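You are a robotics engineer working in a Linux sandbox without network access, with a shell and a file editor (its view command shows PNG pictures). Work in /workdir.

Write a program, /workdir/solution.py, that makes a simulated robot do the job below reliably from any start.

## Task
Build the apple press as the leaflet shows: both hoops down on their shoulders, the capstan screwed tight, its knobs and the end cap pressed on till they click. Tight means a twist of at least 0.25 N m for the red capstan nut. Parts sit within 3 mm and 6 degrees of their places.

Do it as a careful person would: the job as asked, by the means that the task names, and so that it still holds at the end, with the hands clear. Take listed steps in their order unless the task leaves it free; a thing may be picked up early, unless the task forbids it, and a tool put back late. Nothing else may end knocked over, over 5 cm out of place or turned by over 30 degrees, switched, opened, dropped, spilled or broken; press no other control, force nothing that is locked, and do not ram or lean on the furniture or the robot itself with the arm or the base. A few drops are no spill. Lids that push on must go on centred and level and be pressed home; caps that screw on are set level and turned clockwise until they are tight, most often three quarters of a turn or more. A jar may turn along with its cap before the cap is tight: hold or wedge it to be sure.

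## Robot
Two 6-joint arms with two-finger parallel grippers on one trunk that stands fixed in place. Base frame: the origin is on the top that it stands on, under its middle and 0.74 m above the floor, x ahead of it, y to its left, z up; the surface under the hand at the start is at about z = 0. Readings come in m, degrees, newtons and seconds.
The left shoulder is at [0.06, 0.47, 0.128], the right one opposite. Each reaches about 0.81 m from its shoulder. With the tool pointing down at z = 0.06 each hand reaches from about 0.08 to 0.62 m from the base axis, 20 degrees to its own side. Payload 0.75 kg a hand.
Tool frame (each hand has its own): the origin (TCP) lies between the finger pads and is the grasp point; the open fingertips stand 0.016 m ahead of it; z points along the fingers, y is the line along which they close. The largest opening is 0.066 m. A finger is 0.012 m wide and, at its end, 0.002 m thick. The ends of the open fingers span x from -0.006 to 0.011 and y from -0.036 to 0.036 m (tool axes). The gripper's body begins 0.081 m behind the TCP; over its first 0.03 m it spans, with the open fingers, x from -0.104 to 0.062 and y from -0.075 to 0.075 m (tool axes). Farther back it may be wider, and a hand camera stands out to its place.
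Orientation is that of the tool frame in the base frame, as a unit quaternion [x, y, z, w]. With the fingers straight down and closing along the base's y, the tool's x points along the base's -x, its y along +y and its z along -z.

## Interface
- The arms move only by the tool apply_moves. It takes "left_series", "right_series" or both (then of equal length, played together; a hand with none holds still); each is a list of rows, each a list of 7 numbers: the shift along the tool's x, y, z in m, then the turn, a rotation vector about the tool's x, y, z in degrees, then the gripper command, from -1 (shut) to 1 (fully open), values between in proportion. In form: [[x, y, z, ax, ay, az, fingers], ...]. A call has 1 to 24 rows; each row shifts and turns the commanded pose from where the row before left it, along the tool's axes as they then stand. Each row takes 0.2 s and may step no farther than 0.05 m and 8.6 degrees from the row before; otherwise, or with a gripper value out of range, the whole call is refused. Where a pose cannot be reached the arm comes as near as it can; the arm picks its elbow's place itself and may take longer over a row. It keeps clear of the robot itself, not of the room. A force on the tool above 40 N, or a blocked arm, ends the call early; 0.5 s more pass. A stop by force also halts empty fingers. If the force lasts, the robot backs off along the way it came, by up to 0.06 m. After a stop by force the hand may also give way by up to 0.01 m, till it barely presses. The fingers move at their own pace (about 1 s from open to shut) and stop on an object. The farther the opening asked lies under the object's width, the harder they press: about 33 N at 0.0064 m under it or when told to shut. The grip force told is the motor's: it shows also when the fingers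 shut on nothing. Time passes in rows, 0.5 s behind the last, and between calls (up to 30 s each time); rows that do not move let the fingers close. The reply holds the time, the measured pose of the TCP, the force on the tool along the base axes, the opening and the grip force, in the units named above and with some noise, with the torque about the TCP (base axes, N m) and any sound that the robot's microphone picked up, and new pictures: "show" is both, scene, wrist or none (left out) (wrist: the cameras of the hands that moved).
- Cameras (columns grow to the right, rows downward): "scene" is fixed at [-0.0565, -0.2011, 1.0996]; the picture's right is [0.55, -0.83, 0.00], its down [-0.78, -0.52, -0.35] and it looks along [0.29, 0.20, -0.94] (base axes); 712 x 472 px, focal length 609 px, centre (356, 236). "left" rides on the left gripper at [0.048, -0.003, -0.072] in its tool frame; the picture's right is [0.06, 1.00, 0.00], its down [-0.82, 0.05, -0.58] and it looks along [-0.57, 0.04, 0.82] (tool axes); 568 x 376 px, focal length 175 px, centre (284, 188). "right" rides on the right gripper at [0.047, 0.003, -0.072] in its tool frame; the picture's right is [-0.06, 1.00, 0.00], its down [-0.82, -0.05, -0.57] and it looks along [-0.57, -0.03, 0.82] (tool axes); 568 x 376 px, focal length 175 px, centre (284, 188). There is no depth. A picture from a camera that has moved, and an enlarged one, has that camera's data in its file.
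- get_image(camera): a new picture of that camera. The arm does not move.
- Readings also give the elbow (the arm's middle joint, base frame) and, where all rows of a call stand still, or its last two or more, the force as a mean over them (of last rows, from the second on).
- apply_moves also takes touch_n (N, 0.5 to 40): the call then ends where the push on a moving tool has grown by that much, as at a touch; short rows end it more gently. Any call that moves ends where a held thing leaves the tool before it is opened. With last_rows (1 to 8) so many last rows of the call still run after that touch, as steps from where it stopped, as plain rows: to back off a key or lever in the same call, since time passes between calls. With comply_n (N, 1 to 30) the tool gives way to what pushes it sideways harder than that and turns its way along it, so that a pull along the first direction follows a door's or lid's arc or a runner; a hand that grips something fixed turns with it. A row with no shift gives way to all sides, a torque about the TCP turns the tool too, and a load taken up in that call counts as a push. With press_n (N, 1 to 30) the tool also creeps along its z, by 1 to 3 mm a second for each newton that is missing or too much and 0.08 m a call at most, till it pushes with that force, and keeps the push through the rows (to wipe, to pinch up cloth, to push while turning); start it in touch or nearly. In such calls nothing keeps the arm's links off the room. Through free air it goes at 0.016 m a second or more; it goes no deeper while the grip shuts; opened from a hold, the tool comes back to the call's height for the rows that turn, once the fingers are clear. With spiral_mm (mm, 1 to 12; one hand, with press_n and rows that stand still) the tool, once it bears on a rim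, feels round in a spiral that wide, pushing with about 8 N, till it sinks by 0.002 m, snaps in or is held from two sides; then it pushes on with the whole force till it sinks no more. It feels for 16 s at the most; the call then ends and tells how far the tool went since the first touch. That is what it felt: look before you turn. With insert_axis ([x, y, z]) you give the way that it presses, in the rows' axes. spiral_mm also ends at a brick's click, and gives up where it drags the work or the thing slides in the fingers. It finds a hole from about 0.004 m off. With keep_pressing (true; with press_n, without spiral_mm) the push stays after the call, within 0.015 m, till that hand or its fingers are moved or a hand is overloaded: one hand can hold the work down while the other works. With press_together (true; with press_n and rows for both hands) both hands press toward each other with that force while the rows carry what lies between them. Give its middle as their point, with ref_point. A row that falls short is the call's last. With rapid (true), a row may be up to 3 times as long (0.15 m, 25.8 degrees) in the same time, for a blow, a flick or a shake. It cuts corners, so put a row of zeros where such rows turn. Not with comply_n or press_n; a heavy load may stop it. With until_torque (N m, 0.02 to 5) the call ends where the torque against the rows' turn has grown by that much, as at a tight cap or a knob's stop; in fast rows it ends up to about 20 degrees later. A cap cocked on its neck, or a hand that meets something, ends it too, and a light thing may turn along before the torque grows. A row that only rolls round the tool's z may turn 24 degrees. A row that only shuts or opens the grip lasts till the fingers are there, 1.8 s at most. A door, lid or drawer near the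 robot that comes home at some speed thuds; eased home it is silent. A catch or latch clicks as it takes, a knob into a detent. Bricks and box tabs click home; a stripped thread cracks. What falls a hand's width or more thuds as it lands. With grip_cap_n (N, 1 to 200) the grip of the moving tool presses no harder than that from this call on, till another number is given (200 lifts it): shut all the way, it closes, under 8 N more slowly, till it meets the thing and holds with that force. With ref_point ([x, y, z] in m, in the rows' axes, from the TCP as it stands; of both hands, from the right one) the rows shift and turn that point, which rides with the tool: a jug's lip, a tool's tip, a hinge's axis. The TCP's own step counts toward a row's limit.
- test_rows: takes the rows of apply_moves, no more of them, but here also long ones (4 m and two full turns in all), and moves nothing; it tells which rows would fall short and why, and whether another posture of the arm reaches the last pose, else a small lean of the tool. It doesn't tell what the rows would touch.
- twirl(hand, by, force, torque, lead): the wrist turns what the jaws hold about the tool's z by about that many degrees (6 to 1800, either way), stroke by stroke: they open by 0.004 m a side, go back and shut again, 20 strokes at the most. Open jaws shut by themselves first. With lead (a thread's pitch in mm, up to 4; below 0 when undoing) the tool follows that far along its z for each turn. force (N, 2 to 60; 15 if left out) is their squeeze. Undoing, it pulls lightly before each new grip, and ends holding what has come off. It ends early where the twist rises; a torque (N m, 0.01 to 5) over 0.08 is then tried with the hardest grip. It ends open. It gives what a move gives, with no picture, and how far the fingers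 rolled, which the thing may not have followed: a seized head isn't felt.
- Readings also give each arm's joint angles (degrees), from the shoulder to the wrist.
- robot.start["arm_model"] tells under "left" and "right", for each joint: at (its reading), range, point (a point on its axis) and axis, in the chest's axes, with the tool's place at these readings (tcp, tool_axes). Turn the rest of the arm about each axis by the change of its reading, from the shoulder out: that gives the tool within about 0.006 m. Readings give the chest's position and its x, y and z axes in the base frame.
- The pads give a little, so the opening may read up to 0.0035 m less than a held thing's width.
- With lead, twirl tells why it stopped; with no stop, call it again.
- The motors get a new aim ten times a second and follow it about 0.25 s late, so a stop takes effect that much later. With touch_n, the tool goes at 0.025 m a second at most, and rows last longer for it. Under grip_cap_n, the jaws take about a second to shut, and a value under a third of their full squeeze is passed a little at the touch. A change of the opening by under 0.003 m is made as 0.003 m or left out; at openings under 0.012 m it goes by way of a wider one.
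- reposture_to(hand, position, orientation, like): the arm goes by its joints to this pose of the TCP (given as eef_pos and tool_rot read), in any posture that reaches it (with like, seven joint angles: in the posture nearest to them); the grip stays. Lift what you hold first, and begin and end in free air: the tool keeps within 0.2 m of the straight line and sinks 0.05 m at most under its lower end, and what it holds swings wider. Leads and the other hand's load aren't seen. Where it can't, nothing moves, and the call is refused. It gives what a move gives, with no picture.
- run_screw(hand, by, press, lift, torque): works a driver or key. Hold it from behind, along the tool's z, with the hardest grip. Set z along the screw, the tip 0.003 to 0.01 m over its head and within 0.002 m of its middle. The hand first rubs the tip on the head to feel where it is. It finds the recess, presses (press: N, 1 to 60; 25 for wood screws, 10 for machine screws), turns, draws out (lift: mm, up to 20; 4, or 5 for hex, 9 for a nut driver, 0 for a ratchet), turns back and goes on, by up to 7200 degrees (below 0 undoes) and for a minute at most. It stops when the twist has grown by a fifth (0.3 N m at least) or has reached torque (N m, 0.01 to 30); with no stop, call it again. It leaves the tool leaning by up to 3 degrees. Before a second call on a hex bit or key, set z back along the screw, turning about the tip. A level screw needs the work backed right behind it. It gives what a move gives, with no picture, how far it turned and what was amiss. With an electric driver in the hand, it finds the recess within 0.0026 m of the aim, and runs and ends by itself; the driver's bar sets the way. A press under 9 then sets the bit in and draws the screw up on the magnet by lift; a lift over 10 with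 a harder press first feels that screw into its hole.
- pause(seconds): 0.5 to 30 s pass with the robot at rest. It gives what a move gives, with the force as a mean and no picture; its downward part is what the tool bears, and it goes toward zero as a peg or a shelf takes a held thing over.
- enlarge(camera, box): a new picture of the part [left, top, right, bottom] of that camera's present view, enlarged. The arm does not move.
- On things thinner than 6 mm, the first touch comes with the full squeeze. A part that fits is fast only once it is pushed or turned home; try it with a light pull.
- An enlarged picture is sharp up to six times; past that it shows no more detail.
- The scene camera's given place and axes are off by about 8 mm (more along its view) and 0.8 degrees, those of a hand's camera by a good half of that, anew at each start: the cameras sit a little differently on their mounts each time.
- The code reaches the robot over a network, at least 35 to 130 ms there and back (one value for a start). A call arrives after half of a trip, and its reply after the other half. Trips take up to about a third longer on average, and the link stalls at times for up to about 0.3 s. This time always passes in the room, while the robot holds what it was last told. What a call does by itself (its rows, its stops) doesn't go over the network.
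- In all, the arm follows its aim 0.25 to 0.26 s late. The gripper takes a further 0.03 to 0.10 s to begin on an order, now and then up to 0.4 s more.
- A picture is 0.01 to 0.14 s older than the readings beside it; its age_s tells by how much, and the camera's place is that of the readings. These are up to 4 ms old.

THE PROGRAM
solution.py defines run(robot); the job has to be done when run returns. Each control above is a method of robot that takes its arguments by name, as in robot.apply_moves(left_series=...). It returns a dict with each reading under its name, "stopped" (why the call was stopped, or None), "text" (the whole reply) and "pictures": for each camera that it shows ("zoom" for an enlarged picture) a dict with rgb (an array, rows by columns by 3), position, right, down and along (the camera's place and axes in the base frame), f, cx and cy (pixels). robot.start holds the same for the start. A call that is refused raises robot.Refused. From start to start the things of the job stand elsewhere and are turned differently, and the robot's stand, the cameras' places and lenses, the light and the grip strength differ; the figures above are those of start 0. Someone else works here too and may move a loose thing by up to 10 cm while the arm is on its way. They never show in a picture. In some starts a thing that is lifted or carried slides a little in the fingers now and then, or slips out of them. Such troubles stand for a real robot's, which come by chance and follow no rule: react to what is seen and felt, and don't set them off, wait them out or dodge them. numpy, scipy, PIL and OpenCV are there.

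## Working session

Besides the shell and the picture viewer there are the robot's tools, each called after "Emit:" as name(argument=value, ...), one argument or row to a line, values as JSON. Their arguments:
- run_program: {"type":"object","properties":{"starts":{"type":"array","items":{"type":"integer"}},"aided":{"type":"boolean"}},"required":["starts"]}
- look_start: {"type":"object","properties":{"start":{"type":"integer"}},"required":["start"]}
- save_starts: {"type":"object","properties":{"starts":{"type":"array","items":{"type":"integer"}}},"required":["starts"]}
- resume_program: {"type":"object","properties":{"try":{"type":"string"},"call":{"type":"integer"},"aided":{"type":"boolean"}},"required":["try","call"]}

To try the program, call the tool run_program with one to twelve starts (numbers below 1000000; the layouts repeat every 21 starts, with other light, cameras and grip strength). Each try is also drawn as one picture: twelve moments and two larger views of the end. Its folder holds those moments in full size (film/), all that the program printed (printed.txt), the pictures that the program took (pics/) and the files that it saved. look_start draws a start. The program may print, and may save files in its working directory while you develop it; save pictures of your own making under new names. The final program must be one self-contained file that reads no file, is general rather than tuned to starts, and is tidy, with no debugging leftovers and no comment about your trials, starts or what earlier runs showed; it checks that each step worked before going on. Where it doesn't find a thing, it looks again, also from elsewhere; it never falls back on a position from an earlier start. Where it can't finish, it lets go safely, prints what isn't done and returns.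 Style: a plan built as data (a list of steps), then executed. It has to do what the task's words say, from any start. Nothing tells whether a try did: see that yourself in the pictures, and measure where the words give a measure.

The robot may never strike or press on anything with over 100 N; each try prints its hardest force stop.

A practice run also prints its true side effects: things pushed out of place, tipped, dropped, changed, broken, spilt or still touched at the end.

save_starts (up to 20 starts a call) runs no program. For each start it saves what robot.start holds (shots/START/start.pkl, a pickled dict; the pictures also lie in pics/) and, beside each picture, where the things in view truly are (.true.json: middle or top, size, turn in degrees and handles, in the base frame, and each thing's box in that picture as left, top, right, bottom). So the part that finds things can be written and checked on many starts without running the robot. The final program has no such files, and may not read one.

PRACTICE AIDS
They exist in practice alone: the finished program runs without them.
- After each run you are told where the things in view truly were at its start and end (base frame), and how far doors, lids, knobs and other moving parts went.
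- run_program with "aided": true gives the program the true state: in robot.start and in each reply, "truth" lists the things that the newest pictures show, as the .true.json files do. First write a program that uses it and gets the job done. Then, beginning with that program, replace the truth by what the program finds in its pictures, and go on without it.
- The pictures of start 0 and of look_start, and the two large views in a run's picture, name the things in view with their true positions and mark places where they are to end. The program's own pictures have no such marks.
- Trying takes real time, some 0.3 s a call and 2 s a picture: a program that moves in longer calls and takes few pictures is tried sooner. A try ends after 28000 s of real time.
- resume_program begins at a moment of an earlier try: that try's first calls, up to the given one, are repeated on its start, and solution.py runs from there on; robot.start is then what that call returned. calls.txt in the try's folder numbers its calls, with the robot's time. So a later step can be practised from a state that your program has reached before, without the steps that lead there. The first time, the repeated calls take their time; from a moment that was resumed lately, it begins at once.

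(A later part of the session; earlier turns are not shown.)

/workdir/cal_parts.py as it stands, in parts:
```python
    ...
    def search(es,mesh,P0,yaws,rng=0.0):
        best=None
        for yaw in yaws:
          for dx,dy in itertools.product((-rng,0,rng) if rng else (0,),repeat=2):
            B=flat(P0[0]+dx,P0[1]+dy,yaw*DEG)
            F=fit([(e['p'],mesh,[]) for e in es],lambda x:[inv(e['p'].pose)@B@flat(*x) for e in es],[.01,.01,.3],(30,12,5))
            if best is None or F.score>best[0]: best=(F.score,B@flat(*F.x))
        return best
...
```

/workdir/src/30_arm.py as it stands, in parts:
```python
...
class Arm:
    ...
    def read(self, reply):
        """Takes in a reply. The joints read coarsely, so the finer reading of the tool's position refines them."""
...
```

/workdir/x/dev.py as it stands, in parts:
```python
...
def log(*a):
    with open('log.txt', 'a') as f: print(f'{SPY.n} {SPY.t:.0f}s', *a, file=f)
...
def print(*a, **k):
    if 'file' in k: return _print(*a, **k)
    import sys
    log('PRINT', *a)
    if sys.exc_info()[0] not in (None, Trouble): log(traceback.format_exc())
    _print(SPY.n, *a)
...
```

```bash
cd /workdir && cat src/30_arm.py; cat x/dev.py
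```

```text
# ---------------------------------------------------------------- arms

WIDEST = 0.066
UPPER_ARM, FOREARM, HAND = np.array([0.06, 0, 0.3]), 0.3, 0.2
LOWEST = np.radians([-168, -98, 19, -160, 12, -168])
HIGHEST = np.radians([168, 66, 170, 160, 121, 168])
STIFFNESS = np.array([90, 250, 260, 50, 100, 35])     # N m to a radian
USUAL, PARKED = np.radians([0, 15, 75, 0, 80, 0]), np.radians([-25, -22, 101, 0, 101, 0])


class Trouble(Exception):
    """A step didn't work out; it may be tried again."""


def misreading(joints, errors):
    """How far the joints truly stand from their readings."""
    return errors[:6] + errors[15:21] * np.sin(joints) + errors[21:] * np.cos(joints)


class Lag:
    """How far each joint stays behind its aim: by its weight, by friction, and by a rest that holds only nearby."""

    def __init__(self):
        self.sizes = np.radians([[0, 0.22, 0], [-0.92, 0.58, 0], [-0.35, 0.5, 0],
                                 [0.58, 0.19, 0], [-0.26, 0.19, 0], [0, 0.33, 0]])
        self.doubts = np.array([np.diag(np.maximum(0.3 * row, 0.1 * DEG) ** 2) for row in np.abs(self.sizes)])

    @staticmethod
    def terms(joints, ways):
        weight, rubbing = np.ones(6), np.ones(6)
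        weight[1] = (np.sin(joints[1] + 0.2) + np.sin(joints[1] + joints[2])) / 1.17
        weight[3] = np.sin(joints[3]) * np.sin(joints[4]) * np.sin(joints[1] + joints[2])
        rubbing[1] = 0.1 + 0.9 * abs(weight[1])
        return np.c_[weight, ways * rubbing, np.ones(6)]

    def at(self, joints, ways):
        return (self.terms(joints, ways) * self.sizes).sum(1)

    def forget(self, moved):
        kept = np.exp(-moved / (30 * DEG))
        self.sizes[:, 2] *= kept
        self.doubts *= np.outer([1, 1, kept], [1, 1, kept])
        self.doubts[:, 2, 2] += (1.03 - kept ** 2) * (0.15 * DEG) ** 2

    def learn(self, joints, ways, behind, chosen):
        errors = behind - self.at(joints, ways)
        stretched = np.array([0, 0.5, 1, 0, 0.5, 0]) * 0.03 * DEG / np.sin(joints[2] / 2 - 0.1) ** 1.5
        noise = np.array([0.11, 0.11, 0.11, 0.11, 0.11, 0.15]) * DEG + stretched
        for k in np.flatnonzero(chosen & (np.abs(errors) < 1.2 * DEG)):
            terms = self.terms(joints, ways)[k]
            gain = self.doubts[k] @ terms / (terms @ self.doubts[k] @ terms + noise[k] ** 2)
            self.sizes[k] += gain * errors[k]
            self.doubts[k] -= np.outer(gain, terms @ self.doubts[k])


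class Arm:
    """One arm. Joints are those that it reads; poses are true ones, as far as errors is known."""

    def __init__(self, robot, side):
        self.robot, self.side = robot, side
        self.sign = 1 if side == 'right' else -1
        self.shoulder = np.array([0.06, -0.47 * self.sign, 0.128])
        self.errors = np.zeros(27)      # joint offsets, the camera's place on the hand, the base's shift, the joints' waves
        self.nudge = np.eye(4)          # what the last look found to be left of the error
        self.sighted = None             # the joints at that look
        self.load = None                # the thing that it holds, with its pose in the tool's frame
        self.lag, self.adrift = Lag(), True     # adrift: the motors' aim is only roughly known
        self.fingers = WIDEST
        self.failures = []              # the tool's poses at which the present step went wrong
        self.clicks = 0                 # how many were heard while it moved
        self.read(robot.start)
        self.aim = self.joints
        first = Picture(robot.start['pictures'][side])
        self.lens, self.gain, self.mount = first, gain_for(first), inv(self.nominal(self.joints)) @ first.told

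    @property
    def parked(self):
        return np.abs(self.joints - PARKED).max() < 4 * DEG

    def links(self, joints):
        """The elbow, the wrist and the tool's pose for each row of joint angles."""
        q = np.atleast_2d(joints) * [self.sign, 1, 1, self.sign, 1, self.sign]
        fore = Rotation.from_euler('ZY', np.c_[q[:, 0], q[:, 1] + q[:, 2]])
        elbow = self.shoulder + Rotation.from_euler('ZY', q[:, :2]).apply(UPPER_ARM)
        wrist = elbow + fore.apply(FOREARM * Z)
        tool = np.tile(np.eye(4), (len(q), 1, 1))
        tool[:, :3, :3] = (fore * Rotation.from_euler('ZYZ', q[:, 3:])).as_matrix()
        tool[:, :3, 3] = wrist + HAND * tool[:, :3, 2]
        return elbow, wrist, tool

    def nominal(self, joints):
        tools = self.links(joints)[2]
        return tools if np.ndim(joints) > 1 else tools[0]

    def solve(self, poses):
        """The joint angles for nominal poses; NaN where the arm is too short."""
        reach = poses[..., :3, 3] - HAND * poses[..., :3, 2] - self.shoulder
        upper, bend = np.linalg.norm(UPPER_ARM), np.arctan2(UPPER_ARM[0], UPPER_ARM[2])
        cosine = ((reach ** 2).sum(-1) - upper ** 2 - FOREARM ** 2) / (2 * upper * FOREARM)
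        elbow = np.arccos(np.clip(cosine, -1, 1))
        swing = np.arctan2(reach[..., 1], reach[..., 0])
        lift = (np.arctan2(np.hypot(reach[..., 0], reach[..., 1]), reach[..., 2]) - bend
                - np.arctan2(FOREARM * np.sin(elbow), upper + FOREARM * np.cos(elbow)))
        fore = Rotation.from_euler('ZY', np.stack([swing, lift + elbow + bend], -1)).as_matrix()
        m = np.swapaxes(fore, -1, -2) @ poses[..., :3, :3]
        q = np.stack([swing, lift, elbow + bend, np.arctan2(m[..., 1, 2], m[..., 0, 2]),
                      np.arccos(np.clip(m[..., 2, 2], -1, 1)), np.arctan2(m[..., 2, 1], -m[..., 2, 0])], -1)
        return np.where(cosine[..., None] < 1, q * [self.sign, 1, 1, self.sign, 1, self.sign], np.nan)

    def tool(self, joints=None, errors=None):
        joints, errors = self.joints if joints is None else joints, self.errors if errors is None else errors
        return self.nudge @ shift(*errors[12:15]) @ self.nominal(joints + misreading(joints, errors))

    def camera(self, joints=None, errors=None):
        errors = self.errors if errors is None else errors
        return self.tool(joints, errors) @ twist(errors[6:12]) @ self.mount

    def joints_for(self, poses):
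        true = self.solve(inv(self.nudge @ shift(*self.errors[12:15])) @ poses)
        return true - misreading(true - misreading(true, self.errors), self.errors)

    @staticmethod
    def allows(joints, spare=0.0):
        """Whether the joints lie in their ranges with this much to spare."""
        return ((joints > LOWEST + spare) & (joints < HIGHEST - spare)).all(-1)

    def read(self, reply):
        """Takes in a reply. The joints read coarsely, so the finer reading of the tool's position refines them."""
        self.reply = reply
        self.clicks += any(sound in reply['text'].partition('heard')[2] for sound in ('snap', 'click'))
        joints = np.radians(np.delete(reply[self.side + '_joint angles'], 2))
        places = self.nominal(joints + 1e-5 * np.eye(7, 6))[:, :3, 3]
        slopes = (places[:6] - places[6]) / 1e-5
        off = reply[self.side + '_eef_pos'] - places[6]
        self.joints = joints + slopes @ np.linalg.solve(slopes.T @ slopes + 0.01 * np.eye(3), off)
        self.opening = reply[self.side + '_opening']
        self.force = np.array(reply.get(self.side + '_mean force', reply[self.side + '_ft_force']))
        self.torque = np.array(reply[self.side + '_ft_torque'])

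    def slopes(self, point):
        """How a point of the tool's frame shifts, and how the tool turns, with each joint."""
        poses = self.tool(self.joints + 1e-5 * np.eye(7, 6)) @ shift(*point)
        return np.array([np.r_[(pose - poses[6])[:3, 3], rotvec(pose @ inv(poses[6]))] for pose in poses[:6]]).T / 1e-5

    def rows(self, aims):
        """The rows that take the motors' aim through these joint angles."""
        poses, rows = self.nominal(np.vstack([self.aim, aims])), []
        for a, b in zip(poses, poses[1:]):
            step = six_of(inv(a) @ b)
            count = int(max(np.linalg.norm(step[:3]) / 0.049, np.linalg.norm(step[3:]) / (8.5 * DEG))) + 1
            for k in range(count):
                part = six_of(inv(twist(step * k / count)) @ twist(step * (k + 1) / count))
                rows.append([*np.round(np.r_[part[:3], part[3:] / DEG], 9).tolist(), 2 * self.fingers / WIDEST - 1])
        return rows

    def send(self, aims, **options):
        """Takes the motors' aim through these joint angles; returns why it stopped, if it did."""
        rows = self.rows(aims)
        for first in range(0, len(rows), 24):
            self.read(self.robot.apply_moves(**{self.side + '_series': rows[first:first + 24]}, **options))
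            stopped = self.reply['stopped']
            if stopped or 'out of reach' in self.reply['text']:
                self.aim, self.adrift = self.joints + self.lag.at(self.joints, 0), True
                if not stopped:
                    raise Trouble('a place is out of reach')
                if self.load and 'left the tool' in stopped:
                    lost, self.load = self.load, None
                    raise Trouble(f'the {lost.kind.name} slipped out of the fingers')
                return stopped
        self.aim = aims[-1]
        return None

    def anchor(self):
        """Gives the motors a known aim again: where the arm stands or, if it is stretched, a little nearer."""
        self.lag.forget(np.pi)
        pose = self.nominal(self.joints + self.lag.at(self.joints, 0))
        inward = unit(self.shoulder - pose[:3, 3])
        aims = self.solve(np.array([shift(*nearer * inward) @ pose for nearer in np.arange(0, 6 * MM, MM)]))
        aim = np.clip(aims[np.argmax(aims[:, 2] > LOWEST[2])], LOWEST - 3 * DEG, HIGHEST + 3 * DEG)
        pose = self.nominal(aim)
        try:
            self.read(self.robot.reposture_to(hand=self.side, position=pose[:3, 3].tolist(),
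                                              orientation=Rotation.from_matrix(pose[:3, :3]).as_quat().tolist(),
                                              like=np.insert(aim / DEG, 2, 0).tolist()))
        except self.robot.Refused:
            return
        self.aim, self.adrift = aim, bool(self.reply['stopped'])

    def follow(self, path, free=True, **options):
        """Moves through these joint angles, aiming ahead of each joint by its lag.

        In free air the aim then goes back to where friction holds the joints still, and the lag is learnt.
        """
        if free:
            if self.adrift:
                self.anchor()
            self.lag.forget(np.abs(path[-1] - self.joints).max())
        start, ways, runs, aims = self.joints, np.zeros(6), np.zeros(6), []
        for before, joints in zip([start, *path], path):
            step = joints - before
            ways, runs = np.clip(ways + step / (0.04 * DEG), -1, 1), step + runs * (runs * step >= 0)
            aims.append(joints + self.lag.at(joints, ways))
        rest = [aims[-1], aims[-1], path[-1] + self.lag.at(path[-1], 0)] if free else []
        stopped = self.send(aims + rest, **options)
        if free and not stopped:
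            direct = np.abs(runs - (path[-1] - start)) < 1e-6
            self.lag.learn(self.joints, ways, aims[-1] - self.joints, np.abs(runs) > np.where(direct, 0.08, 0.8) * DEG)
            self.adrift = np.linalg.norm(self.miss(self.tool(path[-1]))) > 0.004
        return stopped

    def move(self, pose, step=0.012, **options):
        """Takes the tool along a straight line; returns why it stopped, if it did."""
        start = self.tool()
        way = six_of(inv(start) @ pose)
        count = int(max(np.linalg.norm(way[:3]) / step, np.linalg.norm(way[3:]) / (4 * DEG))) + 1
        path = self.joints_for(np.array([start @ twist(way * (k + 1) / count) for k in range(count)]))
        if not self.allows(path, -4 * DEG).all() or np.abs(np.diff([self.joints, *path], axis=0)).max() > 25 * DEG:
            raise Trouble('a place is out of reach')
        return self.follow(path, **options)

    def inch(self, point, offset):
        """Shifts a point of the tool's frame a little sideways by the two joints that do it best."""
        slopes = self.slopes(point)[:2]
        pair = max(([0, 3], [0, 4], [3, 4]), key=lambda pair: abs(np.linalg.det(slopes[:, pair])))
        step = np.zeros(6)
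        step[pair] = np.linalg.solve(slopes[:, pair], offset[:2])
        self.follow([self.joints + step * (np.abs(step) * np.linalg.norm(slopes, axis=0) > 0.25 * MM)])

    def lean(self, point, force, torque=(0, 0, 0), rows=4):
        """Aims the motors so that a point of the tool's frame pushes and twists that hard where it now stands."""
        offset = np.r_[force, torque] @ self.slopes(point) / STIFFNESS
        aim = self.joints + offset + self.lag.at(self.joints, np.clip(offset / (0.5 * DEG), -1, 1))
        return self.send([*np.linspace(self.aim, aim, rows + 1)[1:], aim, aim])

    def miss(self, pose, point=PAD):
        """How far a point of the tool's frame is from where this pose would have it."""
        return carry(pose, point) - carry(self.tool(), point)

    def grip(self, opening):
        self.fingers = float(np.clip(opening, 0, WIDEST))
        self.send([self.aim])


# ======================= development harness (not part of the final program)
import os, pickle, time, traceback, base64
np.set_printoptions(precision=2, suppress=True, linewidth=220)
KINDS = {k.name: k for k in LOOSE + [PAN, LEAFLET, RACK, STAND]}
STATE = None
Picture.rgb = property(lambda s: s.smooth.astype(np.uint8))
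class Spy:
    def __init__(s, robot, calls=0):
        s.r, s.start, s.Refused, s.n, s.t = robot, robot.start, robot.Refused, calls, robot.start['time']
        global SPY; SPY = s; os.makedirs('dbg', exist_ok=True)
    def __getattr__(s, name):
        def call(**k):
            r = getattr(s.r, name)(**k); s.n += 1; s.t = r.get('time', s.t); s.last = r
            if name not in ('enlarge', 'get_image'):
                hs = [h for h in ('left', 'right') if h + '_series' in k] or [k.get('hand', 'left')]; h = hs[0]
                o = {a: (np.round(b, 3).tolist() if isinstance(b, (list, float)) else b) for a, b in k.items() if 'series' not in a and name != 'reposture_to'}
                extra = [l for l in r['text'].split('\n') if not l.startswith(('left_', 'right_', 'time', 'chest', 'left joints', 'right joints'))]
                log(f"  {name[:5]} {'+'.join(x[0] for x in hs)} n={len(k.get(h + '_series', []))} {o or ''} p={np.array(r[h + '_eef_pos']) * 1000} F={np.array(r.get(h + '_mean force', r[h + '_ft_force']))} T={np.array(r[h + '_ft_torque'])} o={r[h + '_opening'] * 1000:.1f} {' '.join(extra)[:300]}")
            return r
        return call
def log(*a):
    with open('log.txt', 'a') as f: print(f'{SPY.n} {SPY.t:.0f}s', *a, file=f)
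def overlay(name, pic, items, note=''):
    k = min(1, 1100 / pic.size[0]); im = cv2.resize(pic.rgb, None, fx=k, fy=k, interpolation=cv2.INTER_AREA)
    for mesh, pose, bl in items:
        o = Outline(pic, mesh, pose, bl, 3, most=400); m = o.match(np.zeros(len(o.pixels)), 1.2)[2]
        for p, v in zip(o.pixels, m):
            u, w = np.round((p + .5) * k - .5).astype(int); im[w, u] = (0, 255, 0) if v > .3 else (0, 120, 255)
    cv2.putText(im, f'{SPY.n} {name} {note}', (4, 14), 0, .5, (255, 255, 0), 1, 16)
    cv2.imwrite(f'dbg/{SPY.n:04d}_{name}.jpg', im[..., ::-1], [1, 93])
def fmt(pose): s = six_of(pose); return f'{s[:3] / MM}{s[3:] / DEG}'
_sight, _gauge, _review = Cell.sight, Cell.gauge, Cell.review
def sight_(s, arm, pic, thing, *a, **k):
    t0, p0 = arm.tool(), thing.pose; r = _sight(s, arm, pic, thing, *a, **k)
    log(f'sight {thing.kind.name} {r:.2f} tool moved {(arm.tool() - t0)[:3, 3] / MM} {rotvec(arm.tool() @ inv(t0)) / DEG} thing {(thing.pose - p0)[:2, 3] / MM} {wrap(yaw_of(thing.pose) - yaw_of(p0)) / DEG:.1f}')
    items = [(thing.kind.mesh, inv(pic.pose) @ thing.pose, pic.covers + s.blockers(pic, thing.middle, thing))]
    if arm.load: items.append((*pic.covers[1], pic.covers[:1]))
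    overlay('sight', pic, items, f'{r:.2f}'); return r
def gauge_(s, arm, pic, *a, **k):
    p0 = arm.load.pose; r = _gauge(s, arm, pic, *a, **k)
    log(f'gauge {arm.load.kind.name} {r:.2f} {fmt(shift(*-PAD) @ arm.load.pose @ inv(p0) @ shift(*PAD))}')
    overlay('gauge', pic, [(*pic.covers[1], pic.covers[:1])], f'{r:.2f}'); return r
def review_(s, pic, *a, **k):
    was = {t: t.pose for t in s.loose}; _review(s, pic, *a, **k)
    log('review: lost', [(t.kind.name, (t.middle * 1000).round().tolist()) for t in was if t not in s.loose], 'new', [(t.kind.name, round(float(t.rating), 2), (t.middle * 1000).round().tolist()) for t in s.loose if t not in was],
        'moved', np.array([np.linalg.norm((t.pose - was[t])[:3, 3]) / MM for t in was if t.pose is not was[t]]).round(), 'missing', [k.name for k in s.missing()])
    overlay('review', pic, [(t.kind.mesh, inv(pic.pose) @ t.pose, pic.covers) for t in s.things() if t.kind is not STAND and pic.inside(pic.project(t.middle)) and carry(inv(pic.pose), t.middle)[2] > .06])
Cell.sight, Cell.gauge, Cell.review = sight_, gauge_, review_
_examine = Cell.examine
def examine_(s, arm, thing, *a, **k):
    r = _examine(s, arm, thing, *a, **k)
    log(f'examine {thing.kind.name} {r.rating:.2f} moved {fmt(inv(thing.pose) @ r.pose)} at {fmt(inv(s.pan.pose) @ r.pose)}')
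    pic = s.last_shot; overlay('examine', pic, [(thing.kind.mesh, inv(pic.pose) @ r.pose, pic.covers + s.blockers(pic, thing.middle, thing))], f'{r.rating:.2f}'); return r
_shoot = Cell.shoot
def shoot_(s, arm, *a, **k):
    s.last_shot = _shoot(s, arm, *a, **k); os.makedirs('rec', exist_ok=True); save(s, arm.side, 'rec/'); return s.last_shot
Cell.examine, Cell.shoot = examine_, shoot_
_send = Arm.send
def send_(s, *a, **k):
    r = _send(s, *a, **k)
    if True:
        P = s.nominal(s.joints + 1e-5 * np.eye(7, 6)); J = np.array([np.r_[(p - P[6])[:3, 3], rotvec(p @ inv(P[6]))] for p in P[:6]]) / 1e-5
        with open('kp.txt', 'a') as f: print(SPY.n, int(s.side == 'right') + 2 * s.adrift, *s.joints, *(s.aim - s.joints), *(J @ np.r_[s.force, s.torque]), file=f)
    return r
Arm.send = send_
_follow = Arm.follow
def follow_(s, path, *a, **k):
    r = _follow(s, path, *a, **k); log(f'    miss {(s.tool(path[-1]) - s.tool())[:3, 3] / MM} q {(path[-1] - s.joints) / DEG} at {(s.joints / DEG).round()}'); return r
Arm.follow = follow_
def pack(v):
    if isinstance(v, Lag): return {'lag': dict(vars(v))}
    if isinstance(v, Thing): return ('thing', v.kind.name, v.pose, v.rating)
    return [pack(u) for u in v] if isinstance(v, list) else v
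def unpack(v):
    if isinstance(v, dict) and 'lag' in v: l = Lag(); vars(l).update(v['lag']); return l
    if isinstance(v, tuple) and len(v) == 4 and isinstance(v[0], str) and v[0] == 'thing': return Thing(KINDS[v[1]], v[2], v[3])
    return [unpack(u) for u in v] if isinstance(v, list) else v
def save(cell, tag, where=''):
    st = dict(n=SPY.n, tag=tag, cell={k: pack(v) for k, v in vars(cell).items() if k not in ('robot', 'arms', 'last_shot')},
              arms=[{k: pack(v) for k, v in vars(a).items() if k not in ('robot', 'lens', 'reply')} for a in cell.arms],
              pics={a.side: dict(f=a.lens.f, cx=a.lens.centre[0] + .5, cy=a.lens.centre[1] + .5, size=a.lens.size) for a in cell.arms})
    pickle.dump(st, open(f'{where}state_{SPY.n:04d}.pkl', 'wb'))
    if not where: log('=====', tag)
def restore(robot, st):
    cell = Cell.__new__(Cell); cell.robot = robot; vars(cell).update({k: unpack(v) for k, v in st['cell'].items()}); cell.arms = []; vars(cell).setdefault('gain', 1); cell.bench = cell.fixed[0]
    for d in st['arms']:
        a = Arm.__new__(Arm); a.failures = []; a.gain = 1; vars(a).update({k: unpack(v) for k, v in d.items()}); a.robot = robot; p = st['pics'][a.side]
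        a.lens = Picture(dict(p, rgb=np.zeros((*p['size'][::-1], 3), np.uint8), right=X, down=Y, along=Z, position=0 * X)); cell.arms.append(a)
    return cell
def opening(robot):
    """The cell, fresh or restored."""
    if STATE:
        st = pickle.loads(base64.b64decode(STATE)); cell = restore(Spy(robot, st['n']), st)
        for a in cell.arms: a.read(robot.start); vars(a).setdefault('sighted', None)
        return cell
    cell = Cell(Spy(robot)); cell.begin(); log('errors', *[f'{a.errors[:6] / DEG} {a.errors[6:9] / MM} {a.errors[12:15] / MM} {a.errors[15:] / DEG} lag {(a.lag.sizes.T / DEG).round(2).tolist()}' for a in cell.arms])
    save(cell, 'begun'); return cell
def snap(cell, name='snap', size=0.13, z=0.08):
    pic = Picture(cell.robot.get_image(camera='scene')['pictures']['scene']); pic.pose = pic.told @ cell.askew
    c = pic.project(cell.pan.pose[:3, 3] + z * Z); h = np.array([1.5, 1]) * size * pic.f / 1.05
    r = cell.robot.enlarge(camera='scene', box=np.clip(np.r_[c - h, c + h], 0, np.r_[pic.size, pic.size]).tolist())
    cv2.imwrite(f'dbg/{SPY.n:04d}_{name}.jpg', r['pictures']['zoom']['rgb'][..., ::-1], [1, 93])
    if 'truth' in r: log('truth', [(t['name'][:9], np.round(carry(inv(cell.pan.pose), t['centre']) * 1000).tolist(), t['tilt']) for t in r['truth'] if np.linalg.norm((t['centre'] - cell.pan.pose[:3, 3])[:2]) < .1 and ('stave' not in t['name'] or abs(t['centre'][2] - .075) > .001) and 'pan' not in t['name']])
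_print = print
def print(*a, **k):
    if 'file' in k: return _print(*a, **k)
    import sys
    log('PRINT', *a)
    if sys.exc_info()[0] not in (None, Trouble): log(traceback.format_exc())
    _print(SPY.n, *a)
for _n in ('line_up', 'feel_in', 'insert', 'drape'):
    def _w(f, n):
        def g(s, *a, **k):
            r = f(s, *a, **k); log(n, r, s.offset() / MM, 'tilt', rotvec(inv(s.place) @ s.arm.tool() @ s.arm.load.pose) / DEG, 'drop', s.choice.drop, s.choice.door); return r
        return g
    setattr(Placing, _n, _w(getattr(Placing, _n), _n))
for _s in PLAN: _s.put = getattr(Placing, _s.put.__name__)
_take = take
def take(cell, arm, thing, grasp):
    log('TAKE', arm.side, thing.kind.name, fmt(thing.pose), 'tool z', (thing.pose @ grasp.pose)[:3, 2], 'w', grasp.width); return _take(cell, arm, thing, grasp)
_clear = clear_hands
def clear_hands(cell):
    save(cell, 'clearing'); _clear(cell); snap(cell)
def experiment(cell):
    try:
        for step in PLAN[len(cell.built):]:
            perform(cell, step); save(cell, step.title + ' done')
        print('BUILT')
    finally:
        clear_hands(cell)
def run(robot):
    try:
        experiment(opening(robot))
    except Exception as e:
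        log(traceback.format_exc()); print('EXC', repr(e)[:200])
    log('cpu', time.process_time())
```

```bash
cd /workdir && grep "XX\|heard\|truth" runs/029_start0/log.txt | cut -c1-150 | head -40; tail -30 runs/029_start0/solution.py | cut -c1-260 | grep -v STATE; cat st_turn.py; cat runs/029_start0/printed.txt | head; grep "XX\|heard" runs/028_start0/log.txt | cut -c1-120 | tail -40
```

```text
679 1235s XX 3 0.8 Tz 0.34 Fz 3.9 o 30.4 None
680 1236s XX 6 4.0 Tz 0.39 Fz 7.7 o 30.4 None
681 1238s XX 9 6.9 Tz 0.41 Fz 9.2 o 30.4 None
682 1239s XX 12 9.7 Tz 0.43 Fz 7.8 o 30.4 None
683 1240s XX 15 12.4 Tz 0.58 Fz 4.4 o 30.4 None
684 1242s XX 18 15.7 Tz 0.47 Fz 4.6 o 30.4 None
685 1243s XX 21 18.1 Tz 0.88 Fz 1.5 o 30.4 None
686 1244s XX 24 21.7 Tz 0.48 Fz 2.8 o 30.7 None
687 1245s XX 27 24.7 Tz 0.53 Fz 8.2 o 30.7 None
688 1247s XX 30 27.7 Tz 0.53 Fz 7.3 o 30.7 None
689 1248s XX 33 29.9 Tz 0.98 Fz 1.5 o 30.7 None
690 1249s XX 36 33.3 Tz 0.59 Fz 4.1 o 30.7 None
691 1250s XX 39 36.6 Tz 0.57 Fz 4.2 o 30.7 None
692 1252s XX 42 39.8 Tz 0.61 Fz 10.9 o 30.7 None
693 1253s XX 45 42.6 Tz 0.63 Fz 8.0 o 30.7 None
694 1254s XX 48 45.2 Tz 0.66 Fz 7.2 o 30.7 None
695 1255s XX 51 48.3 Tz 0.67 Fz 5.9 o 30.7 None
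696 1256s XX 54 51.3 Tz 0.67 Fz 1.7 o 30.7 None
697 1258s XX 57 54.3 Tz 0.69 Fz 0.1 o 30.7 None
698 1259s XX 60 57.6 Tz 0.67 Fz 1.1 o 30.7 None
699 1260s XX 63 60.3 Tz 0.69 Fz 5.1 o 30.7 None
700 1262s XX 66 63.3 Tz 0.71 Fz 8.9 o 30.7 None
701 1263s XX 69 66.2 Tz 0.75 Fz 8.3 o 30.7 None
702 1264s XX 72 69.3 Tz 0.81 Fz 4.8 o 30.7 None
703 1266s XX 75 71.9 Tz 0.74 Fz 8.1 o 30.7 None
704 1267s XX 78 75.3 Tz 0.81 Fz 10.6 o 30.7 None
705 1268s XX 81 78.4 Tz 0.85 Fz 8.1 o 30.7 None
706 1269s XX 84 81.0 Tz 0.87 Fz 5.8 o 30.7 None
707 1270s XX 87 82.4 Tz 1.80 Fz 8.1 o 30.7 None
708 1272s XX 90 85.1 Tz 1.83 Fz 6.3 o 31.6 None
709 1273s XX 93 90.0 Tz 0.90 Fz 6.0 o 31.3 None
710 1274s XX 96 92.9 Tz 0.92 Fz 6.4 o 31.3 None
711 1275s XX 99 94.0 Tz 1.82 Fz 6.8 o 31.3 None
717 1280s truth [('steel dra', [-0.0, 0.0, 35.0], 0), ('black hoo', [-0.0, -1.0, 67.0], 0), ('silver ho', [-0.0, 1.0, 107.0], 0), ('wooden pr', [-0.0,
726 1298s XX 3 2.5 Tz 0.29 Fz 5.8 o 31.6 None
727 1300s XX 6 5.4 Tz 0.24 Fz 6.6 o 31.6 None
728 1301s XX 9 8.7 Tz 0.17 Fz 4.1 o 31.3 None
729 1302s XX 12 11.8 Tz 0.12 Fz 0.3 o 31.0 None
730 1303s XX 15 15.0 Tz 0.08 Fz 0.1 o 30.7 None
731 1305s XX 18 17.9 Tz 0.02 Fz 9.4 o 30.2 None
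        for a in cell.arms: a.read(robot.start)
        return cell
    cell = Cell(Spy(robot)); cell.begin(); log('errors', *[f'{a.errors[:6] / DEG} {a.errors[6:9] / MM} {a.errors[12:15] / MM} {a.errors[15:] / DEG} lag {(a.lag.sizes.T / DEG).round(2).tolist()}' for a in cell.arms])
    save(cell, 'begun'); return cell
def snap(cell, name='snap', size=0.13, z=0.08):
    pic = Picture(cell.robot.get_image(camera='scene')['pictures']['scene']); pic.pose = pic.told @ cell.askew
    c = pic.project(cell.pan.pose[:3, 3] + z * Z); h = np.array([1.5, 1]) * size * pic.f / 1.05
    r = cell.robot.enlarge(camera='scene', box=np.clip(np.r_[c - h, c + h], 0, np.r_[pic.size, pic.size]).tolist())
    cv2.imwrite(f'dbg/{SPY.n:04d}_{name}.jpg', r['pictures']['zoom']['rgb'][..., ::-1], [1, 93])
    if 'truth' in r: log('truth', [(t['name'][:9], np.round(carry(inv(cell.pan.pose), t['centre']) * 1000).tolist(), t['tilt']) for t in r['truth'] if np.linalg.norm((t['centre'] - cell.pan.pose[:3, 3])[:2]) < .1 and ('stave' not in t['name'] or abs(t['centre'
def run(robot):
    try:
        experiment(opening(robot))
    except Exception as e:
        log(traceback.format_exc()); print('EXC', repr(e)[:200])
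    log('cpu', time.process_time())
def experiment(cell):
    arm=cell.arms[1]; nut=cell.built[-1]; arm.fingers=0; nut.pose=nut.pose@turn(8*DEG*Z)
    for stroke in range(2):
        start=arm.tool()
        for angle in np.arange(3,200,3)*DEG:
            joints=arm.joints_for(round_spindle(cell,start,angle,0.002))
            if not arm.allows(joints,-2*DEG): break
            s=arm.follow([joints]*3,free=False); log('XX',round(angle/DEG),f'{-yaw_of(arm.tool()@inv(start))/DEG%360:.1f} Tz {arm.torque[2]:.2f} Fz {arm.force[2]:.1f} o {arm.opening*1000:.1f}',s)
            if s or arm.torque[2]>2: break
        nut.pose=round_spindle(cell,nut.pose,-yaw_of(arm.tool()@inv(start))%(2*np.pi))
        arm.follow([arm.joints]*2,free=False); let_go(arm,APPROACH); cell.examine(arm,nut,.15); snap(cell)
        if stroke==0: arm=grip_hub(cell,nut)

import glob,re,sys,numpy as np
from scipy.spatial.transform import Rotation as R
def vec(s): return np.array(s.split(),float)
for d in sorted(sum([glob.glob(f'/workdir/runs/{r}_start*') for r in sys.argv[1:]],[])):
    L=open(d+'/log.txt').read().split('\n')
    ins=[i for i,l in enumerate(L) if 'TAKE' in l and 'capstan' in l]
    if not ins: continue
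    ys=[];rows=0;tot=0;prev=None;zs=[];lag=None;steps=[]
    for l in L[ins[-1]:]:
        if 'capstan done' in l: break
        m=re.search(r'n=(\d+) \{.until_torque',l)
        if m: rows+=int(m.group(1))
        m=re.search(r'examine capstan (\S+) moved \[([^\]]*)\]\[([^\]]*)\] at \[([^\]]*)\]\[([^\]]*)\]',l)
        if m and float(m.group(1))>.4:
            M=R.from_rotvec(np.radians(vec(m.group(5)))).as_matrix(); y=np.degrees(np.arctan2(M[1,0],M[0,0]))
            if prev is None: first=y
            elif rows: dy=(prev-y)%360; tot+=dy; steps.append(round(dy))
            else: tot+=(prev-y+90)%180-90
            prev=y; rows=0; zs.append(vec(m.group(4))[2]); lag=vec(m.group(3))[2]
    if prev is not None: print(d[-11:],f'first {first:6.0f} last {prev:6.0f} total {tot:6.0f} lag {lag:5.1f} z {zs[0]:.1f} {zs[-1]:.1f}',steps)
```

```bash
cd /workdir && for r in 026 027 028 029 030 031; do echo "== $r"; head -3 runs/${r}_start0/calls.txt | cut -c1-160; wc -l runs/${r}_start0/calls.txt; grep "truth" runs/${r}_start0/log.txt | cut -c1-900 | sed 's/\.0//g' | sed -n '1p;$p'; done; grep "truth" runs/045_start21/log.txt runs/042_start21/log.txt | cut -c1-900 | sed 's/\.0//g' | tail -3
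```

```text
== 026
1 0.8 s reposture_to
2 4.9 s apply_moves
3 5.8 s reposture_to
680 runs/026_start0/calls.txt
== 027
1 0.8 s reposture_to
2 4.9 s apply_moves
3 5.8 s reposture_to
739 runs/027_start0/calls.txt
== 028
1 0.8 s reposture_to
2 4.9 s apply_moves
3 5.8 s reposture_to
723 runs/028_start0/calls.txt
== 029
1 0.8 s reposture_to
2 4.9 s apply_moves
3 5.8 s reposture_to
779 runs/029_start0/calls.txt
717 1280s truth [('steel dra', [-0, 0, 35], 0), ('black hoo', [-0, -1, 67], 0), ('silver ho', [-0, 1, 107], 0), ('wooden pr', [-0, -1, 58], 0), ('round bee', [-0, 1, 114], 0), ('round bee', [-0, 0, 86], 0), ('brass thr', [1, 0, 132], 0)]
779 1362s truth [('steel dra', [-16, -1, 35], 0), ('black hoo', [-17, -3, 67], 0), ('silver ho', [-15, -1, 107], 0), ('wooden pr', [-17, -1, 58], 0), ('round bee', [-16, -1, 114], 0), ('round bee', [-16, -1, 86], 0), ('brass thr', [-16, -2, 132], 0)]
== 030
1 0.8 s reposture_to
2 4.9 s apply_moves
3 5.8 s reposture_to
787 runs/030_start0/calls.txt
757 1346s truth [('steel dra', [1, 1, 35], 0), ('black hoo', [1, -0, 67], 0), ('silver ho', [1, 2, 107], 0), ('wooden pr', [1, -0, 58], 0), ('round bee', [1, 2, 114], 0), ('round bee', [1, 1, 86], 0), ('brass thr', [2, 1, 132], 0)]
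757 1346s truth [('steel dra', [1, 1, 35], 0), ('black hoo', [1, -0, 67], 0), ('silver ho', [1, 2, 107], 0), ('wooden pr', [1, -0, 58], 0), ('round bee', [1, 2, 114], 0), ('round bee', [1, 1, 86], 0), ('brass thr', [2, 1, 132], 0)]
== 031
1 0.8 s reposture_to
2 4.9 s apply_moves
3 5.8 s reposture_to
833 runs/031_start0/calls.txt
833 1499s truth [('steel dra', [1, 1, 35], 0), ('black hoo', [-0, -0, 67], 0), ('silver ho', [1, 2, 107], 0), ('wooden pr', [1, -0, 58], 0), ('round bee', [1, 2, 114], 0), ('round bee', [-0, 1, 86], 0), ('brass thr', [1, 1, 132], 0)]
833 1499s truth [('steel dra', [1, 1, 35], 0), ('black hoo', [-0, -0, 67], 0), ('silver ho', [1, 2, 107], 0), ('wooden pr', [1, -0, 58], 0), ('round bee', [1, 2, 114], 0), ('round bee', [-0, 1, 86], 0), ('brass thr', [1, 1, 132], 0)]
runs/042_start21/log.txt:726 1322s XX truth [{'name': 'red press pan', 'centre': [0.336, -022, 086], 'size': [0.184, 0.205, 0.172], 'yaw': -89, 'tilt': 0, 'foot_top_z': [0, 0.172]}, {'name': 'red capstan nut', 'centre': [0.347, -022, 0.153], 'size': [0.122, 03, 032], 'yaw': -155, 'tilt': 0, 'foot_top_z': [0.137, 0.169]}]
runs/042_start21/log.txt:805 1403s truth [('steel dra', [-2, -2, 35], 0), ('black hoo', [-2, -1, 67], 0), ('silver ho', [-3, -1, 107], 0), ('wooden pr', [-2, -1, 58], 0), ('round bee', [-2, -1, 114], 0), ('round bee', [-2, -2, 86], 0), ('brass thr', [-3, -1, 132], 0), ('red capst', [-2, -1, 153], 0)]
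```

```bash
cd /workdir && cat src/80_plan.py; grep -n "WASHER\|BLOCK\|CAPSTAN\|PLATE" src/25_parts.py | head -20
```

```text
# ---------------------------------------------------------------- the job

POCKETS = np.array([turn(k * 45 * DEG * Z) @ shift(BASKET * MM, 0, SOLE * MM) for k in range(8)])
PINS = [shift(0.0521 * side, 0, 0.0159) for side in (1, -1)]


def pocket(pan, pose):
    return Seat(pan, pose[None], (RIM - SOLE) * MM, 0.008, doors=((0, 0, 0), (0.035, 0, 0.005), (0, 0, 0.085)))


def hardest_pocket(cell, kind):
    """The empty pocket that would be hardest to get at once all the others are filled."""
    staves = [Thing(STAVE, cell.pan.pose @ pose) for pose in POCKETS]
    filled = [thing for thing in cell.built if thing.kind is STAVE]
    ways, costs = Ways([thing for thing in cell.things() if thing not in filled] + staves), {}
    waiting = [thing.middle for thing in cell.loose if thing.kind is STAVE] or [cell.pan.middle]
    far = {arm: np.mean(np.linalg.norm(waiting - arm.shoulder, axis=1) > 0.6) for arm in cell.arms}
    for k, stave in enumerate(staves):
        if all(np.linalg.norm(stave.middle - thing.middle) > 0.02 for thing in filled):
            costs[k] = np.inf
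            for arm, grasp in sorted(itertools.product(cell.arms, STAVE.grasps), key=lambda pair: pair[1].penalty):
                extra = grasp.penalty + RELAY * far[arm]
                way = ways.put(arm, pocket(cell.pan, POCKETS[k]), STAVE, grasp, costs[k] - extra, stave)
                costs[k] = min(costs[k], extra + way.cost)
    return pocket(cell.pan, POCKETS[max(costs, key=costs.get)])


def on_axis(height, drop=0, clear=10):
    """A seat round the spindle, in mm: how high it is, how far the part may slide to it, and the room to line it up."""
    def seat(cell, kind):
        staves = tuple(thing for thing in cell.built if thing.kind is STAVE and kind in (BLACK_HOOP, SILVER_HOOP))
        poses = np.array([flat(0, 0, yaw, height * MM) for yaw in np.arange(0, 360, 15) * DEG])
        return Seat(cell.pan, poses, (SPINDLE_TOP - height) * MM, drop * MM, clear * MM, yielding=staves)
    return seat


def free_pin(cell, kind):
    nut = next(thing for thing in cell.built if thing.kind is CAPSTAN)
    knobs = [thing.pose[:3, 3] for thing in cell.built if thing.kind is KNOB]
    pins = [pin for pin in PINS if all(np.linalg.norm((nut.pose @ pin)[:3, 3] - knob) > 0.03 for knob in knobs)]
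    return Seat(nut, np.concatenate([pin @ kind.twins for pin in pins]), 0.0161)


@dataclass
class Step:
    title: str
    kind: Kind
    seat: Callable          # picks the seat for the part
    put: Callable           # brings the held part into it
    finish: Callable        # gets the part home, and checks that it is


PLAN = [
    Step('drain plate', DRAIN, on_axis(SOLE, 90), Placing.insert, slide_home),
    *(Step(f'stave {number}', STAVE, hardest_pocket, Placing.insert, slide_home) for number in range(1, 9)),
    Step('black hoop', BLACK_HOOP, on_axis(58, 35, 18), Placing.drape, slide_home),
    Step('silver hoop', SILVER_HOOP, on_axis(100, 10.5, 18), Placing.drape, slide_home),
    Step('press plate', PRESS_PLATE, on_axis(44, 80), Placing.insert, slide_home),
    Step('lower block', BLOCK, on_axis(72, 60), Placing.insert, slide_home),
    Step('upper block', BLOCK, on_axis(100, 30), Placing.insert, slide_home),
    Step('washer', WASHER, on_axis(128, 30), Placing.insert, slide_home),
    Step('capstan', CAPSTAN, on_axis(147, 10), Placing.insert, screw_down),
    Step('first knob', KNOB, free_pin, Placing.insert, click_home),
    Step('second knob', KNOB, free_pin, Placing.insert, click_home),
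    Step('end cap', CAP, on_axis(160), Placing.insert, click_home),
]
FAULTS = (Trouble, ValueError, cv2.error)       # a picture or a fit that makes no sense raises one of the last two


def clear_hands(cell):
    """Gets both hands out of whatever they are in, and empty to their places at the sides."""
    for arm in sorted(cell.arms, key=lambda arm: bool(arm.load)):
        if not arm.parked:
            arm.anchor()
            if not arm.load and arm.fingers == 0:
                arm.grip(arm.opening + RELEASE)
            for _ in range(4):
                if Space(cell.things()).room(arm, arm.joints[None], arm.opening, arm.load)[0][0] < 0.012:
                    draw_back(arm, Z if arm.load else None)
        if arm.load:
            put_aside(cell, arm)
        cell.park(arm)


def perform(cell, step):
    """Carries out a step; after a mishap it looks at everything afresh and goes on from what it finds."""
    part = None
    for arm in cell.arms:
        arm.failures = []
    for attempt in range(7):
        try:
            if attempt:
                clear_hands(cell)
                picture = cell.survey()
                if part and part not in cell.built and step.kind in cell.missing(0) and see(cell, part).rating > SURE:
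                    cell.built.append(part)
                cell.take_stock(picture)
            if part not in cell.built:
                seat = step.seat(cell, step.kind)
                placing = Placing(cell, fetch(cell, step.kind, seat), seat)
                part = Thing(step.kind, placing.place)
                step.put(placing)
                part.pose = placing.place
                cell.built.append(part)
                let_go(placing.arm)
            step.finish(cell, part)
            return
        except (*FAULTS, cell.robot.Refused) as fault:
            print(f'{step.title}: {fault}')
            for arm in cell.arms:
                arm.failures.append(arm.tool())
    raise Trouble(f'gave up at the {step.title}')


def run(robot):
    cell, steps = Cell(robot), list(PLAN)
    try:
        cell.begin()
        while steps:
            perform(cell, steps[0])
            steps.pop(0)
    except (*FAULTS, robot.Refused) as fault:
        print(fault)
    for _ in range(3):
        with contextlib.suppress(*FAULTS, robot.Refused):
            clear_hands(cell)
    print('Not done: ' + ', '.join(step.title for step in steps) + '.' if steps else 'The press is built.')
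153:PRESS_PLATE = Kind('press plate', Mesh(tube('ply', 7, 40.4, 0, 16), tube('red', 7, 17.8, 16, 28)), 'wood',
155:BLOCK = Kind('block', Mesh(tube('beech', 6.9, 24, 0, 28)), 'wood', 2, tips=((0, 90),),
157:WASHER = Kind('washer', Mesh(tube('brass', 7.2, 16.6, 0, 9)), 'brass', grasps=grasps((0, 0, 6.5), 33.2))
158:CAPSTAN = Kind('capstan', capstan_mesh(), 'red', turns=2, trim='pale', tips=((90, 0), (90, 7), (90, -7), (137, 0)),
167:LOOSE = [PRESS_PLATE, CAPSTAN, BLACK_HOOP, SILVER_HOOP, DRAIN, BLOCK, WASHER, STAVE, KNOB, CAP]
```

```bash
cd /workdir && cat > st_tw.py <<'E'
import glob,re,sys,numpy as np
for d in sorted(sum([glob.glob(f'/workdir/runs/{r}_start*') for r in sys.argv[1:]],[])):
    L=open(d+'/log.txt').read().split('\n')
    u=[i for i,l in enumerate(L) if 'until_torque' in l]
    if not u: continue
    out=[]
    for l in L[u[-1]:]:
        m=re.search(r'apply \S+ n=(\d+) .*T=\[([^\]]*)\] o=(\S+)',l)
        if m:
            if float(m.group(3))>45: break
            out.append(float(m.group(2).split()[2]))
    print(d[-11:],' '.join(f'{t*100:.0f}' for t in out))
E
python3 st_tw.py 026 027 028 030 031 032 033 036 040; python3 st_turn.py 032 033 036 040 | cut -c1-70
```

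```text
/026_start0 -60 -29
/032_start1 9
032_start10 -17 41 38 49 45 47 46 38 40 32 39 3 18 21 62 65 69 78 85 93 1 -9 -2 10 -2 4 1 -3 -1 3 1 1 0 -2 -8 1 -5 3 -3 5 -5 -8 -4 -3 -2 -3 3 3 -6 0 -1 2 -7
032_start11 10
/032_start2 -23 39 54 59 67 73 71 70 66
/032_start3 -27 37 53 53 53 51 54 44 50 42 1 14 11 28 72 91 97 106 117 119 5 -1 10 -5 -6 -10 -5 -3 -4 3 2 -2 -1 6 0 1 -1 -7 -1 -1 -1 0 2 -1 -4 3 -1 2 3 2 -3 -1 1 3 -4 1 -2 -3 1 4 4 -2 0 8 3 1 1 -4 -2 -6 0 -8 4 4 -6 8 1 -3 8 0 -1 -1 4 -1 0 -3 1 1 7 1 -1 -1 -2 3 3 0 4 2 0 1 -1 0 -8 -4 3 -4 -2 4 3 3 4 1 5 3 6 -5 8 -1 4 -4 -1 -2 2 3 3 -5 5 0 -4 1 1 -1 -3 1 1 3 5 7 1 0 4 2 -2 4 -3 -3 2 3 6 -4 2 -3 2 3 1 -4 4 -5 1 0 1 3 1 -3 0 2 0 -4 -2 1 4 5 1 5 -1 3 0 3 4 -4 2 -6 0 1 -5 -1 3 -5 4 3 6 2 6 -2 2 -4 -2 -1 -5 1 10 3 4 1 -3 3 2 -5 3 4 -3 4 -6 -6 6 0 3 0 -4 3 4 1 2 2 -2 -5 -1 -1 3 -3 -1 -1 -5 3 -3 -6 2 2 2 -1 4 2 -3 -6 -1 -5 -5 0 6 1 5 -4 6 -3 -1 1 -5 6 2 -1 3 5 -3 4 1 -3 2 2 2 1 5 3 -1 1 -3 2 0 3 3 1 -1 6 -4 2 -5 1 1 -2 5 -2 -3 2 5 0 3 -5 -1 -1 1 6 -1 0 6 2 -1 -1 3 6 1 6 4 -3 3 -2 4 1 4 -3 -3 -7 -6 4 3 6 -3 2 2 0 2 -2 4 3 4 0 4 -2 -3 6 -4 -1 4 4 6 -2 3 -1 -1 6 4 3 1 1 -4 -8 1 2 6 -5 -1 -7 0 1 6 10 6 -1 0 -1 -1 6 -6 -1 4 0 -2 6 -1 -3 -2 -6 5 1 4 -3 -3 -4 2 -5 0 1 -3 3 -3 1 -3 6 7 0 3 3 8 -3 5 5 3 0 -4 -4 6 1 4 0 4 -2 2 2 -1 1 5 -1 3 2 3 -1 -3 2 -6 2 8 10 2 -1 0 2 -1 -3 -3 -1 4 3 1 -2 2 4 6 2 2 0 -2 -5 -7 0 2 3 2 1 5 1 2 7 4 1 1 3 2 -1 4 1 -3 3 5 -6 -2 3 2 -1 7 -5 2 1 -7 1 -4 2 -2 -1 0 -6 -8 0 0 3 9 14 4 10 0 0 2 -5 6 7 1 8 2 -1 4 -1 1 0 6 -5 2 -1 4 3 3 1 0 2 1 3 3 -5 3 -1 -7 5 4 -5 -3 3 -1 0 0 -2 -3 -3 0 -5 6 0 -4 0 -1 -2 6 1 5 -6 1 2 1 1 -2 0 2 4 -5 -1 1 3 3 3 2 3 5 -3 4 -4 -14 7 6 4 6 6 -1 -2 -1 1 3 5 2 0 1 -2 1 -5 4 3 -2 0 -1 -2 4 -1 1 3 -3 1 4 1 1 0 -5 -9 2 1 6 2 -6 6 -1 3 12 0 4 4 1 -1 6 -3 -2 6 -2 -7 0
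/032_start4 -9 47 59 67 70 64 60 59
/032_start5 -29 50 69 40 88 91 98 107 116 124
/032_start6 -24 27 91 123 125 -23 50 107 134 3 83 131 11 54 107 146 17 75 121 156 35 80 148
/032_start9 7
/033_start0 1 44 56 46 49 46 44 46 42 42 6 6 30 60 63 69 82 84 94 3 3 -7 -6 2 6 5 0 3 3 1 1 7 4 0 2 -8 3 0 -2 0 -6 3 -2 -3 1 2 4 0 1 -5 0 -8 7 10 -5 -8 -4 -7 -4 -3 1 -5 -1 4 -1 1 2 -1 3 -4 1 0 1 -2 -1 -1 -4 -2 -4 -1 -3 4 0 2 -1 -2 -4 -5 -2 1 -1 5 5 1 -2 4 -3 5 1
/033_start1 -18 47 48 57 46 41 40 45 44 45 43 39 40 9 11 31 53 61 65 72 79 88 96
033_start11 -49 36 66 70 79 83 87 100
033_start12 -30 44 52 64 66 55 53 46 45 47 39 41 35 35 30 33 26 25 21 20 20 16 15 14 6 10 31 64 74 80 87 96 82
033_start13 -22 39 69 75 54 75 98 102 112 121 132
033_start14 -28 25 69 79 46 52 73 105 77 78 101 91
033_start15 -48 17 55 61 66 76 81 80 93
/033_start3 -37 29 43 58 81 87 96 105 105
/033_start8 -15 26 50 48 76 85 63 85 105 118
/033_start9 -35 42 48 52 55 57 61 66 51 78 88 93 96 109 115
036_start16 -5 47 36 48 53 68 61 66 97 97 110
036_start17 -12 40 55 64 59 55 51 47 44 49 41 35 38 30 37 33 31 24 16 17 12 24 38 46 40 47 72 75 81 93 97 106
036_start18 -43 14 42 66 68 74 86 85 98
036_start19 -14 38 47 50 57 59 71 73 75 86 92
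036_start20 -26 38 47 51 55 55 52 64 67 72 86 85 88
036_start23 -11 46 41 51 91 91 102 119 119 134
036_start25 -28 36 52 55 61 49 47 48 45 36 37 35 35 30 31 23 23 23 8 14 15 7 21 47 55 69 70 88 87 99 107
036_start27 -13 44 49 36 60 43 51 46 39 45 41 37 31 35 30 33 22 19 26 20 13 17 12 25 30 40 38 70 76 85 84 101 109
036_start32 -31 37 57 70 63 83 73 82 93
036_start34 -51 31 75 81 91 99 110 119
036_start36 -10 54 63 60 61 56 49 35 42 39 35 34 30 30 26 27 19 17 6 7 10 1 36 79 115 155 42 81 144 31 79 138 10 76 114 157 47 94 143
040_start21 9 41 70 76 82 93 100 110 35
040_start22 -43 36 35 52 55 55 64 65 65 63 63 64 -10
040_start24 -27 43 43 47 46 43 47 35 42 31 36 33 32 28 29 25 25 23 12 16 36 51 49 56 64 64 67 91 85 100 33
040_start26 -17 48 69 75 84 90 102 111 -3
040_start28 -21 47 59 55 63 68 70 78 82 91 32
040_start29 -32 28 76 87 96 101 114 118 -1
040_start30 -8 37 39 40 52 53 57 58 68 74 81 86 95 29
040_start31 -24 56 73 78 83 89 100 106 7
040_start33 -19 45 53 55 58 57 53 54 44 44 44 38 38 40 36 34 26 26 20 21 16 7 11 10 12 21 42 68 72 78 83 91 98 17
040_start35 -34 37 69 77 77 84 92 104 2
040_start37 13
040_start38 -42 35 57 66 70 71 82 92 99 -18
/032_start1 first     60 last   -119 total    539 lag  -0.5 z 148.6 14
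032_start10 first     60 last     27 total   2193 lag  20.7 z 147.5 13
032_start11 first     60 last    -43 total    103 lag   1.9 z 147.8 14
/032_start2 first     76 last     28 total   2208 lag   8.9 z 146.7 13
/032_start3 first     60 last     23 total   2198 lag  41.1 z 147.7 13
/032_start4 first     45 last   -162 total   2007 lag  -0.2 z 148.2 13
/032_start5 first     60 last     19 total   2201 lag  14.7 z 147.6 13
/032_start6 first     75 last     31 total   2204 lag  54.8 z 148.5 13
/032_start9 first    -61 last    -11 total   1390 lag   2.0 z 147.4 14
/033_start0 first     60 last     25 total   2195 lag  18.3 z 147.7 13
/033_start1 first    -75 last   -110 total   2195 lag  42.9 z 149.1 13
033_start11 first     60 last     24 total   2196 lag  19.4 z 147.5 13
033_start12 first     60 last     23 total   2197 lag  32.9 z 148.5 13
033_start13 first     60 last     21 total   2200 lag  15.2 z 147.6 13
033_start14 first     61 last     18 total   2203 lag  15.7 z 147.3 13
033_start15 first     60 last     25 total   2195 lag  15.4 z 147.5 13
/033_start3 first   -120 last   -157 total   2196 lag  17.1 z 147.8 13
/033_start8 first     60 last     22 total   2198 lag  15.0 z 148.7 13
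/033_start9 first    -60 last    -97 total   2197 lag   9.4 z 147.5 13
036_start16 first     61 last     22 total   2198 lag  14.8 z 147.6 13
036_start17 first     60 last     23 total   2197 lag  31.6 z 148.4 13
036_start18 first     45 last     10 total   2195 lag  13.3 z 148.1 13
036_start19 first     60 last     26 total   2194 lag  14.4 z 148.0 13
036_start20 first     60 last     24 total   2196 lag  13.7 z 147.8 13
036_start23 first     75 last     35 total   2200 lag  16.9 z 146.9 13
036_start25 first     60 last     22 total   2198 lag  53.3 z 147.7 13
036_start27 first     75 last     39 total   2196 lag  57.3 z 148.0 13
036_start32 first     60 last     23 total   2197 lag  12.2 z 147.6 13
036_start34 first     60 last     22 total   2198 lag  15.8 z 147.3 13
036_start36 first     60 last     10 total   2211 lag  54.7 z 147.5 13
040_start21 first     60 last     24 total   2196 lag  14.8 z 148.5 13
040_start22 first     45 last     15 total   2190 lag   7.2 z 147.8 13
040_start24 first     61 last     24 total   2196 lag  42.4 z 147.9 13
040_start26 first     61 last     24 total   2197 lag  15.5 z 148.0 13
040_start28 first     75 last     40 total   2195 lag  12.4 z 147.1 13
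040_start29 first     75 last     37 total   2199 lag  11.8 z 148.6 13
040_start30 first    -60 last    -95 total   2194 lag  15.1 z 147.4 13
040_start31 first     61 last     23 total   2198 lag  14.4 z 146.6 13
040_start33 first     60 last     25 total   2195 lag  31.4 z 147.8 13
040_start35 first     60 last     24 total   2196 lag  13.0 z 147.4 13
040_start37 first     61 last    174 total   1687 lag   0.0 z 147.9 13
040_start38 first     60 last     25 total   2195 lag  15.8 z 148.0 13
```

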